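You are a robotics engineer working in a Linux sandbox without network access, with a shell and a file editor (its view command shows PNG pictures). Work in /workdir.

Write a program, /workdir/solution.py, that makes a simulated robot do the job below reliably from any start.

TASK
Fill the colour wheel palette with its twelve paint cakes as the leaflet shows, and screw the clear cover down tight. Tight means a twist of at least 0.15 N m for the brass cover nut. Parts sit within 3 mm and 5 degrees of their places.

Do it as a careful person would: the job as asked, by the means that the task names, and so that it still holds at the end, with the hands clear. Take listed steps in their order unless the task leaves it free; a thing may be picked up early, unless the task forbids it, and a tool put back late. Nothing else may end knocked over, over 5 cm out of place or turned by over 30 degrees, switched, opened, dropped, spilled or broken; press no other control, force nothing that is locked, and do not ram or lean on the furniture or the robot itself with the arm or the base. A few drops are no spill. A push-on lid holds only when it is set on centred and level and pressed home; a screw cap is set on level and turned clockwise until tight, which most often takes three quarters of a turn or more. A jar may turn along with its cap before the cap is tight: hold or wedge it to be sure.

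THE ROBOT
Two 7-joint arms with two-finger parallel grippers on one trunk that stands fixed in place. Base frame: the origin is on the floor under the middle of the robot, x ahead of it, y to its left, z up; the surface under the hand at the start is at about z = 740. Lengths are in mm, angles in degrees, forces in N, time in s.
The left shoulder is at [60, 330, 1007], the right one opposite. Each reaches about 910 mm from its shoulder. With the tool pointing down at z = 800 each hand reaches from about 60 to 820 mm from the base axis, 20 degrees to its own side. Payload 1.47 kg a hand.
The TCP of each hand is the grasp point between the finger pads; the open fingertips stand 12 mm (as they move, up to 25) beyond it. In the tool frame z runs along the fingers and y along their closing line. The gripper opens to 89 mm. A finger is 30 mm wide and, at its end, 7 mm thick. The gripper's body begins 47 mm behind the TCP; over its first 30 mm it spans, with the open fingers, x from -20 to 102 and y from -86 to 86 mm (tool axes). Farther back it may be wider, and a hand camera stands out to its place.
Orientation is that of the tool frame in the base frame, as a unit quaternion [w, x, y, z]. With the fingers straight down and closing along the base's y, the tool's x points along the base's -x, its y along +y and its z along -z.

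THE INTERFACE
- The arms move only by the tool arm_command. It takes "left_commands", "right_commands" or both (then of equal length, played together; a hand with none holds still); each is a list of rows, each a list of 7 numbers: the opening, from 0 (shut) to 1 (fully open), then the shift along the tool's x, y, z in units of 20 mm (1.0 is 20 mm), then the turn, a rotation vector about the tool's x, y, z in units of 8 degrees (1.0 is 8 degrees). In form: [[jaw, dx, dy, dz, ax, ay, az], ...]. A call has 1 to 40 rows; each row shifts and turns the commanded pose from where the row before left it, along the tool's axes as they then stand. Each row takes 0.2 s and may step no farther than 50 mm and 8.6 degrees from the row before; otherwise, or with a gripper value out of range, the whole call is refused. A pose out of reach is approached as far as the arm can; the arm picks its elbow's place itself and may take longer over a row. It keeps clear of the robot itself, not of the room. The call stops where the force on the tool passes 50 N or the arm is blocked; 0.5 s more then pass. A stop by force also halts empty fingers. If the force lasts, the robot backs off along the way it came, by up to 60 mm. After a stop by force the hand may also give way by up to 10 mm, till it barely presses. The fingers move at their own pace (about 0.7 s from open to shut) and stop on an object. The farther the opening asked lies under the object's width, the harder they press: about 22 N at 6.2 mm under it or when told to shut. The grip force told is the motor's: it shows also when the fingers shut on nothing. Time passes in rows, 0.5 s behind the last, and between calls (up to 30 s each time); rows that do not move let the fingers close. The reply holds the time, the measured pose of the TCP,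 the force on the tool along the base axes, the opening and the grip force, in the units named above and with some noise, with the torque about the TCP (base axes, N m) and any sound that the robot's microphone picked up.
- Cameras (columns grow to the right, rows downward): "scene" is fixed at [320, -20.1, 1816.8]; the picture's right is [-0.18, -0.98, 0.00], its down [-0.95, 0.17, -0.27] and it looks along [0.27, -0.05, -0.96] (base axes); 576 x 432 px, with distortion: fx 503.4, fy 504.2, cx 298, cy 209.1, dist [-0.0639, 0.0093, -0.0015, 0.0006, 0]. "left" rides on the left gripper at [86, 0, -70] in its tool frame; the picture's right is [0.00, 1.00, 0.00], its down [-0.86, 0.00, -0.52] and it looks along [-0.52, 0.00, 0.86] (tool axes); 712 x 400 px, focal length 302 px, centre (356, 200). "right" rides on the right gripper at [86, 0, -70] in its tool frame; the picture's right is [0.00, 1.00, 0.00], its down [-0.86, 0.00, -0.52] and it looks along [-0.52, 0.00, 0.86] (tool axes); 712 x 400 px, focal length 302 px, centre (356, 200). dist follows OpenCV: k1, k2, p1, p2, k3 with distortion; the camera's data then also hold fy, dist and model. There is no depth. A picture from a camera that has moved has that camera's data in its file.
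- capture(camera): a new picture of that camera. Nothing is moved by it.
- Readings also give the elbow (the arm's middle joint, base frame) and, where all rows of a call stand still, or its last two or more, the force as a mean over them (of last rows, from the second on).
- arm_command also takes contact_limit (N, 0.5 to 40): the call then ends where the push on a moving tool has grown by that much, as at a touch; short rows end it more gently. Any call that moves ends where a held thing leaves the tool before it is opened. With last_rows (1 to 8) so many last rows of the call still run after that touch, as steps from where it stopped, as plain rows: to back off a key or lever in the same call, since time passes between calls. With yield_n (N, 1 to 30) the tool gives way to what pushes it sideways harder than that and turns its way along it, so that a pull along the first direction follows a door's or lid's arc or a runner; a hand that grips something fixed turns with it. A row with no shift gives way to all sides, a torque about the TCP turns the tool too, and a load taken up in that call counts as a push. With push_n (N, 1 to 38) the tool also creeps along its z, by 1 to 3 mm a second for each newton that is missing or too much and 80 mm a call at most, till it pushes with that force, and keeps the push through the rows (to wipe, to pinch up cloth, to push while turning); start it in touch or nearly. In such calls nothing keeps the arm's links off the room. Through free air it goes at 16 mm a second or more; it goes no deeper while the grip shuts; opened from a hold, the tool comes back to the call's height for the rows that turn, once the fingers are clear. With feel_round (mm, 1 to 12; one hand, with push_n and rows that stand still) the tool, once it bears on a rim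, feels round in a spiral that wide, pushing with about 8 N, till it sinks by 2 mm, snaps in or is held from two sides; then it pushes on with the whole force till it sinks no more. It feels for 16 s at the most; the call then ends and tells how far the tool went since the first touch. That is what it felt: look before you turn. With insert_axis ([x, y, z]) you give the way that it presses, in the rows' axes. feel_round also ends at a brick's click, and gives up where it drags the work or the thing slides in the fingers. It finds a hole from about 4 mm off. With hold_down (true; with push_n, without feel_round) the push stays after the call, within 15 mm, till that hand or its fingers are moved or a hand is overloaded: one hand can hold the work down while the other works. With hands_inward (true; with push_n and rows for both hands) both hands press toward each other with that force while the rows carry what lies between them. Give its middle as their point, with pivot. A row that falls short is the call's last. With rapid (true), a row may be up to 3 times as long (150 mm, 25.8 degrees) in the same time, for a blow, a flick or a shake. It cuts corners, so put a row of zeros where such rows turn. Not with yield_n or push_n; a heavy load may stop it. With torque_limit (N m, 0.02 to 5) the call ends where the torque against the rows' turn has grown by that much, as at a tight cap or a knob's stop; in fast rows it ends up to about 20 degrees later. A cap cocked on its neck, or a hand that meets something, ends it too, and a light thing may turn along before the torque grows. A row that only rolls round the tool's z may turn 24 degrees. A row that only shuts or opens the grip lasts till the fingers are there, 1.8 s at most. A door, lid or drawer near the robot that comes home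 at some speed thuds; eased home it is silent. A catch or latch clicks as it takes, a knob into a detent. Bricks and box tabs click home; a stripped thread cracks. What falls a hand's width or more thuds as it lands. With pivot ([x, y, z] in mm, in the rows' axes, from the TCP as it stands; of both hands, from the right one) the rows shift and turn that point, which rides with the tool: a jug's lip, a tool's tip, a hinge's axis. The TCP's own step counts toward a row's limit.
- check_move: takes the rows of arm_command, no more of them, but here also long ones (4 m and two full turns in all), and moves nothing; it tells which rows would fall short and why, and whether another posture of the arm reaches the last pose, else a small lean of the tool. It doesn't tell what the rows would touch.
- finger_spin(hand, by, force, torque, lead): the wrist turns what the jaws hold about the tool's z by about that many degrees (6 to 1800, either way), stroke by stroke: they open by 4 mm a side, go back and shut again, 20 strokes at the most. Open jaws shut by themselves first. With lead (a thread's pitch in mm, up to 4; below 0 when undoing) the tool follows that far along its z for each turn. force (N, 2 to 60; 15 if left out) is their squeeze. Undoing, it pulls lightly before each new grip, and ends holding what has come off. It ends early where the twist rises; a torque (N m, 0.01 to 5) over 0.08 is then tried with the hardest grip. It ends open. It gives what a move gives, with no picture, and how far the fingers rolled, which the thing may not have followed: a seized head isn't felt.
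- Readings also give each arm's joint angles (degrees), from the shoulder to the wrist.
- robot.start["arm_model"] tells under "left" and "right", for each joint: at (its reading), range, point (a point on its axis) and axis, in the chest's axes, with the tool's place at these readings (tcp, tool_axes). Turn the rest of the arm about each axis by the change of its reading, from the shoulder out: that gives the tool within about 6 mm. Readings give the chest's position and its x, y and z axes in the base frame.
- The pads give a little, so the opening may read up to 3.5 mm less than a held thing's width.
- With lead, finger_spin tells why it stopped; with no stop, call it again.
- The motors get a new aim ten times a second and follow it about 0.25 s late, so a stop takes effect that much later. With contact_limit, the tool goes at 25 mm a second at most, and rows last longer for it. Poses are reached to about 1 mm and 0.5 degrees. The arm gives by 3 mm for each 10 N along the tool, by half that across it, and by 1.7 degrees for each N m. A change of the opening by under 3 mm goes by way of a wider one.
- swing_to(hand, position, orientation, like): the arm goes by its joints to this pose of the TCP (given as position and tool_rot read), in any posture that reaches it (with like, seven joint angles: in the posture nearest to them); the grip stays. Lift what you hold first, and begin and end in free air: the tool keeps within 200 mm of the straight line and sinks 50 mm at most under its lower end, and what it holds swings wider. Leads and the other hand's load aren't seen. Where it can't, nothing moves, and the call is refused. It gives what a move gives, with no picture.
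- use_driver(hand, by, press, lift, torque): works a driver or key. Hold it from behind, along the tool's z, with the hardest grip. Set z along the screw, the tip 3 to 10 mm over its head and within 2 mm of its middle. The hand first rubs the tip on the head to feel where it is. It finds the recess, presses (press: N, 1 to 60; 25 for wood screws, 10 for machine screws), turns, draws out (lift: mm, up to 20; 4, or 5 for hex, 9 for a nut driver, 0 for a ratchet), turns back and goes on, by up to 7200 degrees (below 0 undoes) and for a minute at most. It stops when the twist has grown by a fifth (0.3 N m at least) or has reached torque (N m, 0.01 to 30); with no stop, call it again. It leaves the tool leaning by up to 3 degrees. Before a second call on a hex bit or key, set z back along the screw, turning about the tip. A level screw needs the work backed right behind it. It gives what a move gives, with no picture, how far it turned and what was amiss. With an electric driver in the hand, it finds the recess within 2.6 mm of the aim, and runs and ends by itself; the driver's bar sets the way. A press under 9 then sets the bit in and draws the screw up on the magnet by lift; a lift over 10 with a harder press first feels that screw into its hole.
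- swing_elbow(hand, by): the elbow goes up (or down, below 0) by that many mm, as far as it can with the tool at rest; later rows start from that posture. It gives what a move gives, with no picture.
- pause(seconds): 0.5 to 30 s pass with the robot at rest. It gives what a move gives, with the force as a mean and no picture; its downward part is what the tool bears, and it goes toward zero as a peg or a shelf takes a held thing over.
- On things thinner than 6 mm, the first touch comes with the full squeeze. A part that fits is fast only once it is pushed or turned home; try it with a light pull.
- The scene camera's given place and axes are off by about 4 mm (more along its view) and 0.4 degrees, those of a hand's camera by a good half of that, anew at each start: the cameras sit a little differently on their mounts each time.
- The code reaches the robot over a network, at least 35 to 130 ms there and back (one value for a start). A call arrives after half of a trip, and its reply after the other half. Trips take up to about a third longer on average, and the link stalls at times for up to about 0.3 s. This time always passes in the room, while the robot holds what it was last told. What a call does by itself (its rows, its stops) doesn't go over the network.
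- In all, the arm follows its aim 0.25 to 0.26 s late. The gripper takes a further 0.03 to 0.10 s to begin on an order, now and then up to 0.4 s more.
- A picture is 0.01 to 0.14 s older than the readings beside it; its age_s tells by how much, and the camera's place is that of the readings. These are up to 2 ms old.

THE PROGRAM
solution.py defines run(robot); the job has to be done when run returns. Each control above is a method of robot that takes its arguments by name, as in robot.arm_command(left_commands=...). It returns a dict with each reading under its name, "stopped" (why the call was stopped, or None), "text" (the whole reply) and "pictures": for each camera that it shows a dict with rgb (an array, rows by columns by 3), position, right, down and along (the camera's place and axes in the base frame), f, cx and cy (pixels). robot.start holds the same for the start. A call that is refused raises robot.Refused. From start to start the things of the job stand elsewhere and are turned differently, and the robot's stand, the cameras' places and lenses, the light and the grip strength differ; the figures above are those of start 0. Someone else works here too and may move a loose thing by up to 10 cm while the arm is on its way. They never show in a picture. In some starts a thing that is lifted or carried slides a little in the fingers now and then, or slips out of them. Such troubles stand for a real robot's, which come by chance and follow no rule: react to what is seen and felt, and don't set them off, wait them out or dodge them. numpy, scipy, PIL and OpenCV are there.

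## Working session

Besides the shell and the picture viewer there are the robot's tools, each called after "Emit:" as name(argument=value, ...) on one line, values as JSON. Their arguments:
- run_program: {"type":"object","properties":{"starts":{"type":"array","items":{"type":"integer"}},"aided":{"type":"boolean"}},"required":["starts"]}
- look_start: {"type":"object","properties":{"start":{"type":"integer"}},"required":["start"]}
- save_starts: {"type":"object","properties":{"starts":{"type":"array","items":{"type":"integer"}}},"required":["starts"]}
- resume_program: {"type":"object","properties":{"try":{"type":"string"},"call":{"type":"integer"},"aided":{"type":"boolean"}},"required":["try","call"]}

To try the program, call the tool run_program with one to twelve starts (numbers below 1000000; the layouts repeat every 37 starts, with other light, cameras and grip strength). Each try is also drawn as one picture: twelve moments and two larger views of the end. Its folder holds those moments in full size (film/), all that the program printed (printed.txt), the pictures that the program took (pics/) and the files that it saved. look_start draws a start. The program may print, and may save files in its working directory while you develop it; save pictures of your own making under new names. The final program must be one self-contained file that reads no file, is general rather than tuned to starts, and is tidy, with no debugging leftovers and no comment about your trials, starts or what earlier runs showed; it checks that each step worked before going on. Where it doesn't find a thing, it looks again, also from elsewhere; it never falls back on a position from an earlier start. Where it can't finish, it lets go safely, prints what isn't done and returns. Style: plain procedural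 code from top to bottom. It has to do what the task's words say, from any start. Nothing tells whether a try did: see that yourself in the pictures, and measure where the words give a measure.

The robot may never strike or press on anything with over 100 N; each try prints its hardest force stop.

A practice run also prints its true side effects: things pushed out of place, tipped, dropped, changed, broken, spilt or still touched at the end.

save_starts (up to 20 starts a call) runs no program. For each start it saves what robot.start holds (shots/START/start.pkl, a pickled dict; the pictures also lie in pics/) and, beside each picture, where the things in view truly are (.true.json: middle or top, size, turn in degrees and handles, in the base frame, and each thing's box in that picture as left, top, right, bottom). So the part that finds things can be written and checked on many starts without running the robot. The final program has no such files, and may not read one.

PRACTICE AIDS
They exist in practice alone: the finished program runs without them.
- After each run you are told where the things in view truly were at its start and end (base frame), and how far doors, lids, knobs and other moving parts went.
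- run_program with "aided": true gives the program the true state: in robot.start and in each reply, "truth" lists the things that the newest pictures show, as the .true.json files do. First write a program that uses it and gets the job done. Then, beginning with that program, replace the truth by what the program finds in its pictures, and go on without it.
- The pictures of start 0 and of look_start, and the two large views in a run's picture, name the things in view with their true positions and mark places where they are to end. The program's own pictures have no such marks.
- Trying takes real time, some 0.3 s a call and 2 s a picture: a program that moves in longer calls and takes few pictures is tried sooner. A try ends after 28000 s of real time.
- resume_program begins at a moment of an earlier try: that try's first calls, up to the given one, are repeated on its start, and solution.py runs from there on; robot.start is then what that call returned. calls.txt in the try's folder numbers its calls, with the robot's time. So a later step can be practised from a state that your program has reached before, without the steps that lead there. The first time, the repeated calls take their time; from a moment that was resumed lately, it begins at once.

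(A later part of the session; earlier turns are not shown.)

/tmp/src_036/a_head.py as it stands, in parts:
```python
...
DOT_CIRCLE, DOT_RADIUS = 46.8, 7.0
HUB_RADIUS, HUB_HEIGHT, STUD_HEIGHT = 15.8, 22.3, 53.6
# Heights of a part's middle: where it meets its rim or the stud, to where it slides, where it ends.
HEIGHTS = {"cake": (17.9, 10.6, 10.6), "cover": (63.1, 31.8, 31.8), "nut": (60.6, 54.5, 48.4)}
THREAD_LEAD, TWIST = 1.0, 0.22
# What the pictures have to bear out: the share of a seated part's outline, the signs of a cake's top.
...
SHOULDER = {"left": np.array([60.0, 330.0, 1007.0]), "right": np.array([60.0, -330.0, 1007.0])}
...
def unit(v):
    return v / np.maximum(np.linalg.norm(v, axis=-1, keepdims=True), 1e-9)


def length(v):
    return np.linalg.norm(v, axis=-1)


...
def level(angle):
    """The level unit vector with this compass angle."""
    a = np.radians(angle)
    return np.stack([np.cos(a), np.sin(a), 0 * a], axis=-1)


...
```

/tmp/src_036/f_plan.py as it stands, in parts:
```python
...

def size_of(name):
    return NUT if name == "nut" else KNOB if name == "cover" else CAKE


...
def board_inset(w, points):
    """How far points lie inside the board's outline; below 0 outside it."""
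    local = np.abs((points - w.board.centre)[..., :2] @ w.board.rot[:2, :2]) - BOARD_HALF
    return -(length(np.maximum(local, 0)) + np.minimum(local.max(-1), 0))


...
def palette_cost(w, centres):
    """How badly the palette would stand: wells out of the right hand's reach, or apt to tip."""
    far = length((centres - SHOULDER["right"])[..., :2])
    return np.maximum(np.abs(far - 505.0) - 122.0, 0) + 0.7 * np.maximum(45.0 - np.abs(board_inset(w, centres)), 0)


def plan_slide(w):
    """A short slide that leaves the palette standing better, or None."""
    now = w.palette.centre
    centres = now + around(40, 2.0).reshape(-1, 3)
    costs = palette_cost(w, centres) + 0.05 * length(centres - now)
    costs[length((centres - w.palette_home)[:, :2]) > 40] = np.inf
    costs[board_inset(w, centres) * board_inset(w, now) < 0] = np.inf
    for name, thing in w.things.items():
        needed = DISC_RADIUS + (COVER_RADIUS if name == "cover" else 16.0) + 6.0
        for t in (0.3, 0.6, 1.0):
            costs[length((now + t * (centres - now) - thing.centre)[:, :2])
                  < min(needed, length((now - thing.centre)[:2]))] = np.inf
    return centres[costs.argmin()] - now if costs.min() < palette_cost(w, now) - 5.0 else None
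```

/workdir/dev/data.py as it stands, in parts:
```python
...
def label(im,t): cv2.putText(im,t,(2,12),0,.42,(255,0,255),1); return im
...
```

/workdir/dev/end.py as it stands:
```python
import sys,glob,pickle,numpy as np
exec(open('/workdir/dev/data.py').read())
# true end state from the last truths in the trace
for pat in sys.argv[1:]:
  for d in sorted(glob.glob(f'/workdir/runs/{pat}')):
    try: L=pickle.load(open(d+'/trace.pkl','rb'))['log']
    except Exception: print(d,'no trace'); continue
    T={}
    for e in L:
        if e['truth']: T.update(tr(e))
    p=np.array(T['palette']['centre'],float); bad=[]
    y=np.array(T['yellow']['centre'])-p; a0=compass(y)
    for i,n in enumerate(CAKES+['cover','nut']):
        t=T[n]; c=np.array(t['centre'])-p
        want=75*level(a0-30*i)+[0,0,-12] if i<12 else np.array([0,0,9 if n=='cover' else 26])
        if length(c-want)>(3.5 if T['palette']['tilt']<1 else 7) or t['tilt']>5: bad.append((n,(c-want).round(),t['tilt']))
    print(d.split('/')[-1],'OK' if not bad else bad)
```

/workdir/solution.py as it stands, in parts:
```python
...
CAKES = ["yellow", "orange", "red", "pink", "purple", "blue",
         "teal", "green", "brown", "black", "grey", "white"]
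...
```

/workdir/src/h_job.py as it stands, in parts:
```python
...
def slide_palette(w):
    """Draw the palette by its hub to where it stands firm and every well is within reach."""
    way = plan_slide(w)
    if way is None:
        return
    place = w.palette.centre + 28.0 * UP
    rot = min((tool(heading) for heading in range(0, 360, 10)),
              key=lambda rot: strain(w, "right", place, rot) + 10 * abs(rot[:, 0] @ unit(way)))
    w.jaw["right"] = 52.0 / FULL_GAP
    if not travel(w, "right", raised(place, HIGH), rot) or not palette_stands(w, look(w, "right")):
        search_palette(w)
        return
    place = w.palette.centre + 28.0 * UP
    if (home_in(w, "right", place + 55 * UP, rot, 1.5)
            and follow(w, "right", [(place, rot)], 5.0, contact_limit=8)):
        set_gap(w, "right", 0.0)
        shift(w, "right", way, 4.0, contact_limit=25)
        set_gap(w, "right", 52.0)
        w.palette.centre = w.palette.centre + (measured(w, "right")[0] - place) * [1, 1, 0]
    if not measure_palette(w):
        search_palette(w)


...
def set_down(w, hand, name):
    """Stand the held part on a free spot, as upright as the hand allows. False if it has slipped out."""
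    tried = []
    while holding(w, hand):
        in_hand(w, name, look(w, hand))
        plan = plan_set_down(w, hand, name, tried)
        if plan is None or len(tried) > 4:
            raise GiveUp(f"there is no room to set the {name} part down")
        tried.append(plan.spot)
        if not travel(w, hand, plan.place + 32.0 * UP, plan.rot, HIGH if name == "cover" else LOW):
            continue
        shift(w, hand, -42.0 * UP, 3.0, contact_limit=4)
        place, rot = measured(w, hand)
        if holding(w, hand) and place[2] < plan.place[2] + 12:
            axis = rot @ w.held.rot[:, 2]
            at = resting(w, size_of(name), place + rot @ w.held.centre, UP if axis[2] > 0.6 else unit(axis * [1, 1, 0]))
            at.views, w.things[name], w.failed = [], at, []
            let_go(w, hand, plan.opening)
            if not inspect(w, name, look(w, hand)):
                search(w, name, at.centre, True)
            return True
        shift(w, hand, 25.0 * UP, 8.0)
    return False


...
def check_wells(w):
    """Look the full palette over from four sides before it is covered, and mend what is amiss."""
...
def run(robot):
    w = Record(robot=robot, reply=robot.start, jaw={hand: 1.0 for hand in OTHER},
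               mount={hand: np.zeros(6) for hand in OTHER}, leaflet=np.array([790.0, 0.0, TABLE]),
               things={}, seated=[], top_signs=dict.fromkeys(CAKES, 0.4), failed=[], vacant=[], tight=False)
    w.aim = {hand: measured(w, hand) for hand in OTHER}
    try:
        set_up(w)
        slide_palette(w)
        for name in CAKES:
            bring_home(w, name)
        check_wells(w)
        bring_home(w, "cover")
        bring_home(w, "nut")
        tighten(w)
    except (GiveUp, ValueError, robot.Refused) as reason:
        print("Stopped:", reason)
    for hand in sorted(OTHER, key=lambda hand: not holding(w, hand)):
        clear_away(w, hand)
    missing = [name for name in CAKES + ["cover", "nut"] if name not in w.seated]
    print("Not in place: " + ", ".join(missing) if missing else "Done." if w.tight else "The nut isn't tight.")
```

```bash
cd /workdir && python - <<'E'
def sub(f,a,b):
    s=open(f).read(); assert s.count(a)==1,(f,a); open(f,'w').write(s.replace(a,b))
sub('src/a_head.py','''HUB_RADIUS, HUB_HEIGHT, STUD_HEIGHT = 15.8, 22.3, 53.6
''','''HUB_RADIUS, HUB_HEIGHT, STUD_HEIGHT = 15.8, 22.3, 53.6
# How far the palette may be moved from where it was found.
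STRAY = 35.0
''')
sub('src/f_plan.py','''    """How badly the palette would stand: wells out of the right hand's reach, or apt to tip."""
    far = length((centres - SHOULDER["right"])[..., :2])
    return np.maximum(np.abs(far - 505.0) - 122.0, 0) + 0.7 * np.maximum(45.0 - np.abs(board_inset(w, centres)), 0)
''','''    """How badly the palette would stand: wells out of the right hand's reach, apt to tip, or out of place."""
    far, strayed = (length((centres - point)[..., :2]) for point in (SHOULDER["right"], w.palette_home))
    return (np.maximum(np.abs(far - 505.0) - 122.0, 0) + 0.7 * np.maximum(45.0 - np.abs(board_inset(w, centres)), 0)
            + 4.0 * np.maximum(strayed - STRAY, 0))
''')
sub('src/f_plan.py','''    costs[length((centres - w.palette_home)[:, :2]) > 40] = np.inf
''','')
sub('src/h_job.py','''    """Draw the palette by its hub to where it stands firm and every well is within reach."""''',
'''    """Draw the palette by its hub to where it stands firm, near its place, with every well within reach."""''')
sub('src/h_job.py','''            bring_home(w, name)
        check_wells(w)
''','''            bring_home(w, name)
        if length((w.palette.centre - w.palette_home)[:2]) > STRAY:
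            slide_palette(w)
        check_wells(w)
''')
E
./build.sh; cat >> solution.py <<'E'

# ---- practice only: pretend that the palette has strayed
_bh2=bring_home
def bring_home(w,name,*a):
    r=_bh2(w,name,*a)
    if name=='white' and not hasattr(w,'faked'):
        w.faked=True; d=(w.palette_home-w.palette.centre)*[1,1,0]
        w.palette_home=w.palette.centre+50*(unit(d) if length(d)>10 else level(60))
    return r
E
python -m py_compile solution.py && rm -rf __pycache__
```

```text
(no output)
```

Emit:
run_program(starts=[78,83,112], aided=true)

```text
start 78: the program ran to its end; ended at 1228 s after 726 calls; force stops 0; side effects: none; picture: runs/038_start78/film.png
truly, at the start (base frame, mm): colour wheel palette middle [656.0, -53.0, 780.0], turned 89.0 degrees; yellow paint cake middle [389.0, 96.0, 750.0], turned 44.0 degrees; orange paint cake middle [617.0, 160.0, 759.0], turned -164.0 degrees; red paint cake middle [714.0, 322.0, 750.0], turned 39.0 degrees; pink paint cake middle [615.0, 333.0, 750.0], turned 58.0 degrees; purple paint cake middle [489.0, -1.0, 750.0], turned -69.0 degrees; blue paint cake middle [611.0, 225.0, 759.0], turned -14.0 degrees; teal paint cake middle [573.0, 300.0, 753.0], turned -180.0 degrees; green paint cake middle [685.0, 253.0, 759.0], turned 53.0 degrees; brown paint cake middle [827.0, 241.0, 759.0], turned -121.0 degrees; black paint cake middle [808.0, -30.0, 759.0], turned 4.0 degrees; grey paint cake middle [857.0, 58.0, 759.0], turned 135.0 degrees; white paint cake middle [710.0, 120.0, 759.0], turned -35.0 degrees; clear palette cover middle [709.0, -396.0, 758.0], turned 149.0 degrees; brass cover nut middle [643.0, -234.0, 756.0], turned 175.0 degrees
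truly, at the end (base frame, mm): colour wheel palette middle [638.0, -61.0, 780.0], turned 89.0 degrees; yellow paint cake middle [563.0, -60.0, 768.0], turned 6.0 degrees; orange paint cake middle [574.0, -23.0, 768.0], turned -135.0 degrees; red paint cake middle [601.0, 4.0, 768.0], turned 38.0 degrees; pink paint cake middle [639.0, 13.0, 768.0], turned 43.0 degrees; purple paint cake middle [676.0, 3.0, 768.0], turned -121.0 degrees; blue paint cake middle [704.0, -25.0, 768.0], turned -101.0 degrees; teal paint cake middle [713.0, -62.0, 768.0], turned -6.0 degrees; green paint cake middle [702.0, -100.0, 768.0], turned 77.0 degrees; brown paint cake middle [675.0, -126.0, 768.0], turned -86.0 degrees; black paint cake middle [637.0, -136.0, 768.0], turned 49.0 degrees; grey paint cake middle [599.0, -125.0, 768.0], turned 119.0 degrees; white paint cake middle [573.0, -98.0, 768.0], turned -130.0 degrees; clear palette cover middle [638.0, -61.0, 789.0], turned 178.0 degrees; brass cover nut middle [638.0, -61.0, 806.0], turned 159.0 degrees
Looking for the orange part.
Done.
calls 726 pics 107 cpu 108 elbow (354.5, 5) wall 594

start 83: the program ran to its end; ended at 1026 s after 584 calls; force stops 0; side effects: none; picture: runs/038_start83/film.png
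truly, at the start (base frame, mm): colour wheel palette middle [460.0, -213.0, 780.0], turned 6.0 degrees; yellow paint cake middle [724.0, -99.0, 759.0], turned 88.0 degrees; orange paint cake middle [522.0, 219.0, 750.0], turned -110.0 degrees; red paint cake middle [461.0, -25.0, 759.0], turned 66.0 degrees; pink paint cake middle [458.0, 26.0, 759.0], turned -71.0 degrees; purple paint cake middle [405.0, 109.0, 750.0], turned -173.0 degrees; blue paint cake middle [732.0, 56.0, 759.0], turned 18.0 degrees; teal paint cake middle [814.0, 176.0, 750.0], turned -35.0 degrees; green paint cake middle [482.0, 107.0, 759.0], turned -11.0 degrees; brown paint cake middle [436.0, 168.0, 754.0], turned -45.0 degrees; black paint cake middle [540.0, 136.0, 759.0], turned -103.0 degrees; grey paint cake middle [515.0, -33.0, 759.0], turned -161.0 degrees; white paint cake middle [514.0, 60.0, 759.0], turned -123.0 degrees; clear palette cover middle [647.0, -464.0, 758.0], turned -91.0 degrees; brass cover nut middle [482.0, -376.0, 756.0], turned 147.0 degrees; paint project board middle [610.0, -165.0, 744.0], turned -90.0 degrees
truly, at the end (base frame, mm): colour wheel palette middle [477.0, -213.0, 780.0], turned 6.0 degrees; yellow paint cake middle [470.0, -138.0, 768.0], turned 98.0 degrees; orange paint cake middle [508.0, -145.0, 768.0], turned -147.0 degrees; red paint cake middle [538.0, -169.0, 768.0], turned 75.0 degrees; pink paint cake middle [552.0, -205.0, 768.0], turned -172.0 degrees; purple paint cake middle [545.0, -243.0, 768.0], turned -135.0 degrees; blue paint cake middle [521.0, -273.0, 768.0], turned 51.0 degrees; teal paint cake middle [484.0, -287.0, 768.0], turned -35.0 degrees; green paint cake middle [446.0, -281.0, 768.0], turned -42.0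 degrees; brown paint cake middle [417.0, -256.0, 768.0], turned -131.0 degrees; black paint cake middle [402.0, -220.0, 768.0], turned 171.0 degrees; grey paint cake middle [408.0, -182.0, 768.0], turned -121.0 degrees; white paint cake middle [433.0, -152.0, 768.0], turned -123.0 degrees; clear palette cover middle [477.0, -212.0, 789.0], turned -61.0 degrees; brass cover nut middle [477.0, -213.0, 806.0], turned 140.0 degrees; paint project board middle [610.0, -165.0, 744.0], turned -90.0 degrees
Done.
calls 584 pics 90 cpu 78 elbow (363.8, 1) wall 493

start 112: the program ran to its end; ended at 1103 s after 597 calls; force stops 0; side effects: none; picture: runs/038_start112/film.png
truly, at the start (base frame, mm): colour wheel palette middle [386.0, -86.0, 776.0], turned -179.0 degrees; yellow paint cake middle [760.0, 203.0, 759.0], turned -164.0 degrees; orange paint cake middle [795.0, 140.0, 753.0], turned 91.0 degrees; red paint cake middle [662.0, 29.0, 759.0], turned -12.0 degrees; pink paint cake middle [739.0, -17.0, 759.0], turned 177.0 degrees; purple paint cake middle [598.0, 161.0, 759.0], turned 131.0 degrees; blue paint cake middle [600.0, 7.0, 759.0], turned 22.0 degrees; teal paint cake middle [598.0, 223.0, 759.0], turned -170.0 degrees; green paint cake middle [655.0, 106.0, 759.0], turned 178.0 degrees; brown paint cake middle [717.0, 273.0, 750.0], turned -34.0 degrees; black paint cake middle [358.0, 250.0, 750.0], turned 77.0 degrees; grey paint cake middle [427.0, 53.0, 753.0], turned 93.0 degrees; white paint cake middle [505.0, 142.0, 759.0], turned 19.0 degrees; clear palette cover middle [638.0, -383.0, 758.0], turned 76.0 degrees; brass cover nut middle [714.0, -95.0, 756.0], turned 125.0 degrees; paint project board middle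 [610.0, -115.0, 744.0], turned -90.0 degrees
truly, at the end (base frame, mm): colour wheel palette middle [390.0, -74.0, 776.0], turned -179.0 degrees; yellow paint cake middle [392.0, -149.0, 765.0], turned 174.0 degrees; orange paint cake middle [355.0, -140.0, 762.0], turned 127.0 degrees; red paint cake middle [327.0, -113.0, 761.0], turned -83.0 degrees; pink paint cake middle [316.0, -76.0, 760.0], turned 93.0 degrees; purple paint cake middle [325.0, -38.0, 761.0], turned -8.0 degrees; blue paint cake middle [351.0, -10.0, 762.0], turned 41.0 degrees; teal paint cake middle [389.0, 1.0, 764.0], turned 164.0 degrees; green paint cake middle [427.0, -9.0, 767.0], turned 121.0 degrees; brown paint cake middle [454.0, -35.0, 768.0], turned -114.0 degrees; black paint cake middle [465.0, -72.0, 769.0], turned 143.0 degrees; grey paint cake middle [456.0, -110.0, 768.0], turned 15.0 degrees; white paint cake middle [430.0, -138.0, 767.0], turned 20.0 degrees; clear palette cover middle [389.0, -74.0, 786.0], turned 116.0 degrees; brass cover nut middle [389.0, -74.0, 802.0], turned 115.0 degrees
Looking for the cover part.
The nut part has slipped out of the fingers.
Looking for the nut part.
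Done.
calls 597 pics 96 cpu 92 elbow (397.4, 1) wall 542
```

```bash
cd /workdir && python dev/end.py '038_*'; grep -h -A2 "plan_slide" runs/038_*/trace.txt | cut -c1-150; sed -n '/===== cover/,$p' runs/038_start112/trace.txt | cut -c1-190
```

```text
038_start112 OK
038_start78 OK
038_start83 OK
  73.0 c52 plan_slide None 
  73.0 c52 bring_home ===== yellow
  73.0 c52   plan_grasp left [757. 203. 784.] h-12 t8 cost31  
--
 739.0 c480 plan_slide [ 6. 14.  0.] 
 740.6 c482  swing right [ 36.  -8.   1. 135.  -0.  52.  57.]
 744.7 c485 palette_stands #75 True [387.3 -86.1 753.8] yaw -88.6 sup 0.72 
--
  76.6 c56 plan_slide [-28. -14.   0.] 
  99.9 c58   swing left [  4. -28.   0. 138.   0.  70.   4.]
 104.8 c61  swing right [ 25.  41.  -0.  68.   0.  71. -95.]
--
 905.5 c616 plan_slide [10. 14.  0.] 
 908.3 c619 palette_stands #92 True [628.6 -71.6 756.8] yaw 179.3 sup 0.73 
 918.9 c627   swing right [ 23.  31.  -1.  84.   0.  65. 129.]
--
  72.8 c52 plan_slide [34.  2.  0.] 
  96.2 c54   swing left [  4. -28.   0. 138.   0.  70.   4.]
 101.3 c57  swing right [ 14.  -6.   2. 133.   0.  53. -74.]
--
 706.4 c489 plan_slide [-16.   2.   0.] 
 707.9 c491  swing right [ 12.  -0.   3. 127.  -0.  53. -65.]
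 712.4 c494 palette_stands #75 True [ 491.4 -213.7  757.7] yaw 96.6 sup 0.74 
 808.6 c524 bring_home ===== cover
 808.6 c524   plan_grasp right [ 638. -382.  782.] h-10 t2 cost1  
 814.2 c526    swing right [-4. 24. -1. 95.  0. 61.  7.]
 820.1 c529   inspect #84 False [ 645.6 -367.9  760.4] t2>135 s0.19 true [ 609. -294.  758.] t0 
 820.1 c529   search cover (array([ 638.2, -382.3,  759.5]),) from #85
 827.0 c535   search -> [ 608.5 -294.3  759.7] t0>-64 true [ 609. -294.  758.] t0 
 827.0 c535  take None 
 827.0 c535   plan_grasp right [ 609. -294.  782.] h20 t0 cost0  
 831.9 c538   inspect #87 True [ 608.7 -293.7  759.5] t0>-112 s0.83 true [ 609. -294.  758.] t0 
 838.4 c542  take right gap 33.6 held [ 0.1  0.  21.9] lean 0 
 844.2 c545   in_hand #88 -> [ 0.1  0.1 22. ] lean 0.2 sup 0.14 true [ 0.4  0.2 23.2] t3 
 844.2 c545   palette_stands #88 True [391.8 -73.9 753.9] yaw -88.2 sup 0.64 
 847.8 c549   touch [388.4 -73.2 808.9] [-0.6  0.3 -0.1]
 851.5 c549  put_in True [-0.2  0.7  1.3] 
 856.2 c554   palette_stands #89 True [392.  -74.1 753.9] yaw -88.3 sup 0.65 
 856.2 c554   sits cover n1 0.87 off [-0.3  0.4  1.4] tilt 0.2 sup 0.87 true [390. -73. 786.] t3 
 856.2 c554  check_seat True 
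 856.2 c554 bring_home ===== nut
 856.2 c554   plan_grasp right [714. -96. 778.] h20 t0 cost2  
 857.9 c556    swing right [19. 45.  1. 61. -0. 74. -0.]
 863.2 c559   inspect #90 True [713.8 -94.9 756. ] t0>176 s0.70 true [714. -95. 756.] t0 
 869.1 c563  take right gap 0.0 held [-0.7  0.  22.5] lean 0 
 869.1 c563  set_down False 
 869.1 c563  search nut (array([713.9, -94.1, 826.9]), True) from #91
 876.5 c569  search -> [715.1 -93.4 756. ] t0>0 s0.76 true [715. -94. 756.] t0 
 876.5 c569   plan_grasp right [715. -93. 778.] h20 t0 cost2  
 882.0 c572   inspect #93 True [714.6 -94.  756. ] t0>-154 s0.72 true [715. -94. 756.] t0 
 888.1 c576  take right gap 27.4 held [ 0.2  0.  22.7] lean -0 
 894.7 c579   in_hand #94 -> [ 0.2  0.  22.7] lean 0.2 sup 0.20 true [ 0.6  0.6 22.4] t3 
 894.7 c579   palette_stands #94 True [391.8 -73.7 753.9] yaw -88.3 sup 0.62 
 897.7 c582   touch [387.2 -74.  831.1] [ 0.3 -0.9  0.4]
 899.4 c582  put_in True [-0.2 -0.4  6.3] 
 899.4 c583  ! finger_spin {'hand': 'right', 'by': 720, 'torque': 0.07, 'lead': 1.0} [387.9 -73.9 828.7] 41.3 720.0 
 948.4 c584  ! finger_spin {'hand': 'right', 'by': 720, 'torque': 0.07, 'lead': 1.0} [387.1 -74.1 827.2] 41.3 720.0 
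 997.7 c585  ! finger_spin {'hand': 'right', 'by': 720, 'torque': 0.07, 'lead': 1.0} [387.2 -73.6 824. ] 41.3 720.0 
1046.8 c586  ! finger_spin {'hand': 'right', 'by': 720, 'torque': 0.07, 'lead': 1.0} [387.2 -73.6 824.1] 41.3 2.0 the twist at the wrist rose to the torque asked for
1058.3 c587  ! finger_spin {'hand': 'right', 'by': 30, 'torque': 0.22, 'lead': 1.0} [387.3 -73.7 824.2] 41.3 11.0 the twist at the wrist rose to the torque asked for
1070.2 c588  ! finger_spin {'hand': 'right', 'by': 10, 'torque': 0.253, 'lead': 1.0} [387.4 -73.6 824.2] 41.3 0.0 the twist at the wrist rose to the torque asked for
1081.7 c589  ! finger_spin {'hand': 'right', 'by': 10, 'torque': 0.253, 'lead': 1.0} [386.8 -73.7 824.3] 41.3 10.0 
1098.7 c594   palette_stands #95 True [391.2 -74.3 753.9] yaw -88.5 sup 0.66 
1098.7 c594   sits nut n1 0.83 off [ 1.  -0.   3.2] tilt 1.3 sup 0.60 true [389. -74. 802.] t3 
1098.7 c594  check_seat True 
1099.8 c596  swing right [-14. -29.  -0. 139.  -0.  70. -14.]
```

```bash
cd /workdir && python - <<'E'
import glob
def sub(f,a,b):
    s=open(f).read(); assert s.count(a)==1,(f,a); open(f,'w').write(s.replace(a,b))
sub('src/f_plan.py','''def size_of(name):''','''def label(name):
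    return name + " cake" if name in CAKES else name


def size_of(name):''')
for f in glob.glob('src/*.py'):
    s=open(f).read(); open(f,'w').write(s.replace('{name} part','{label(name)}'))
sub('src/h_job.py','''missing = [name for name in CAKES''','''missing = [label(name) for name in CAKES''')
E
./build.sh final && awk 'length>120' solution.py | wc -l && grep -n "label(\|print(" solution.py && diff /tmp/solution_036.py solution.py | grep -c '^[<>]'; cp solution.py /tmp/solution_039.py
```

```text
0
807:def label(name):
1101:    print("Looking for the palette.")
1148:    print(f"Looking for the {label(name)}.")
1167:    raise GiveUp(f"the {label(name)} can't be found")
1362:            raise GiveUp(f"there is no room to set the {label(name)} down")
1488:            print(f"The {label(name)} doesn't sit in its place.")
1490:            print(f"The {label(name)} has slipped out of the fingers.")
1493:        raise GiveUp(f"the {label(name)} won't go to its place")
1516:        print(f"The {hand} hand isn't parked:", reason)
1536:        print("Stopped:", reason)
1539:    missing = [label(name) for name in CAKES + ["cover", "nut"] if name not in w.seated]
1540:    print("Not in place: " + ", ".join(missing) if missing else "Done." if w.tight else "The nut isn't tight.")
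39
```

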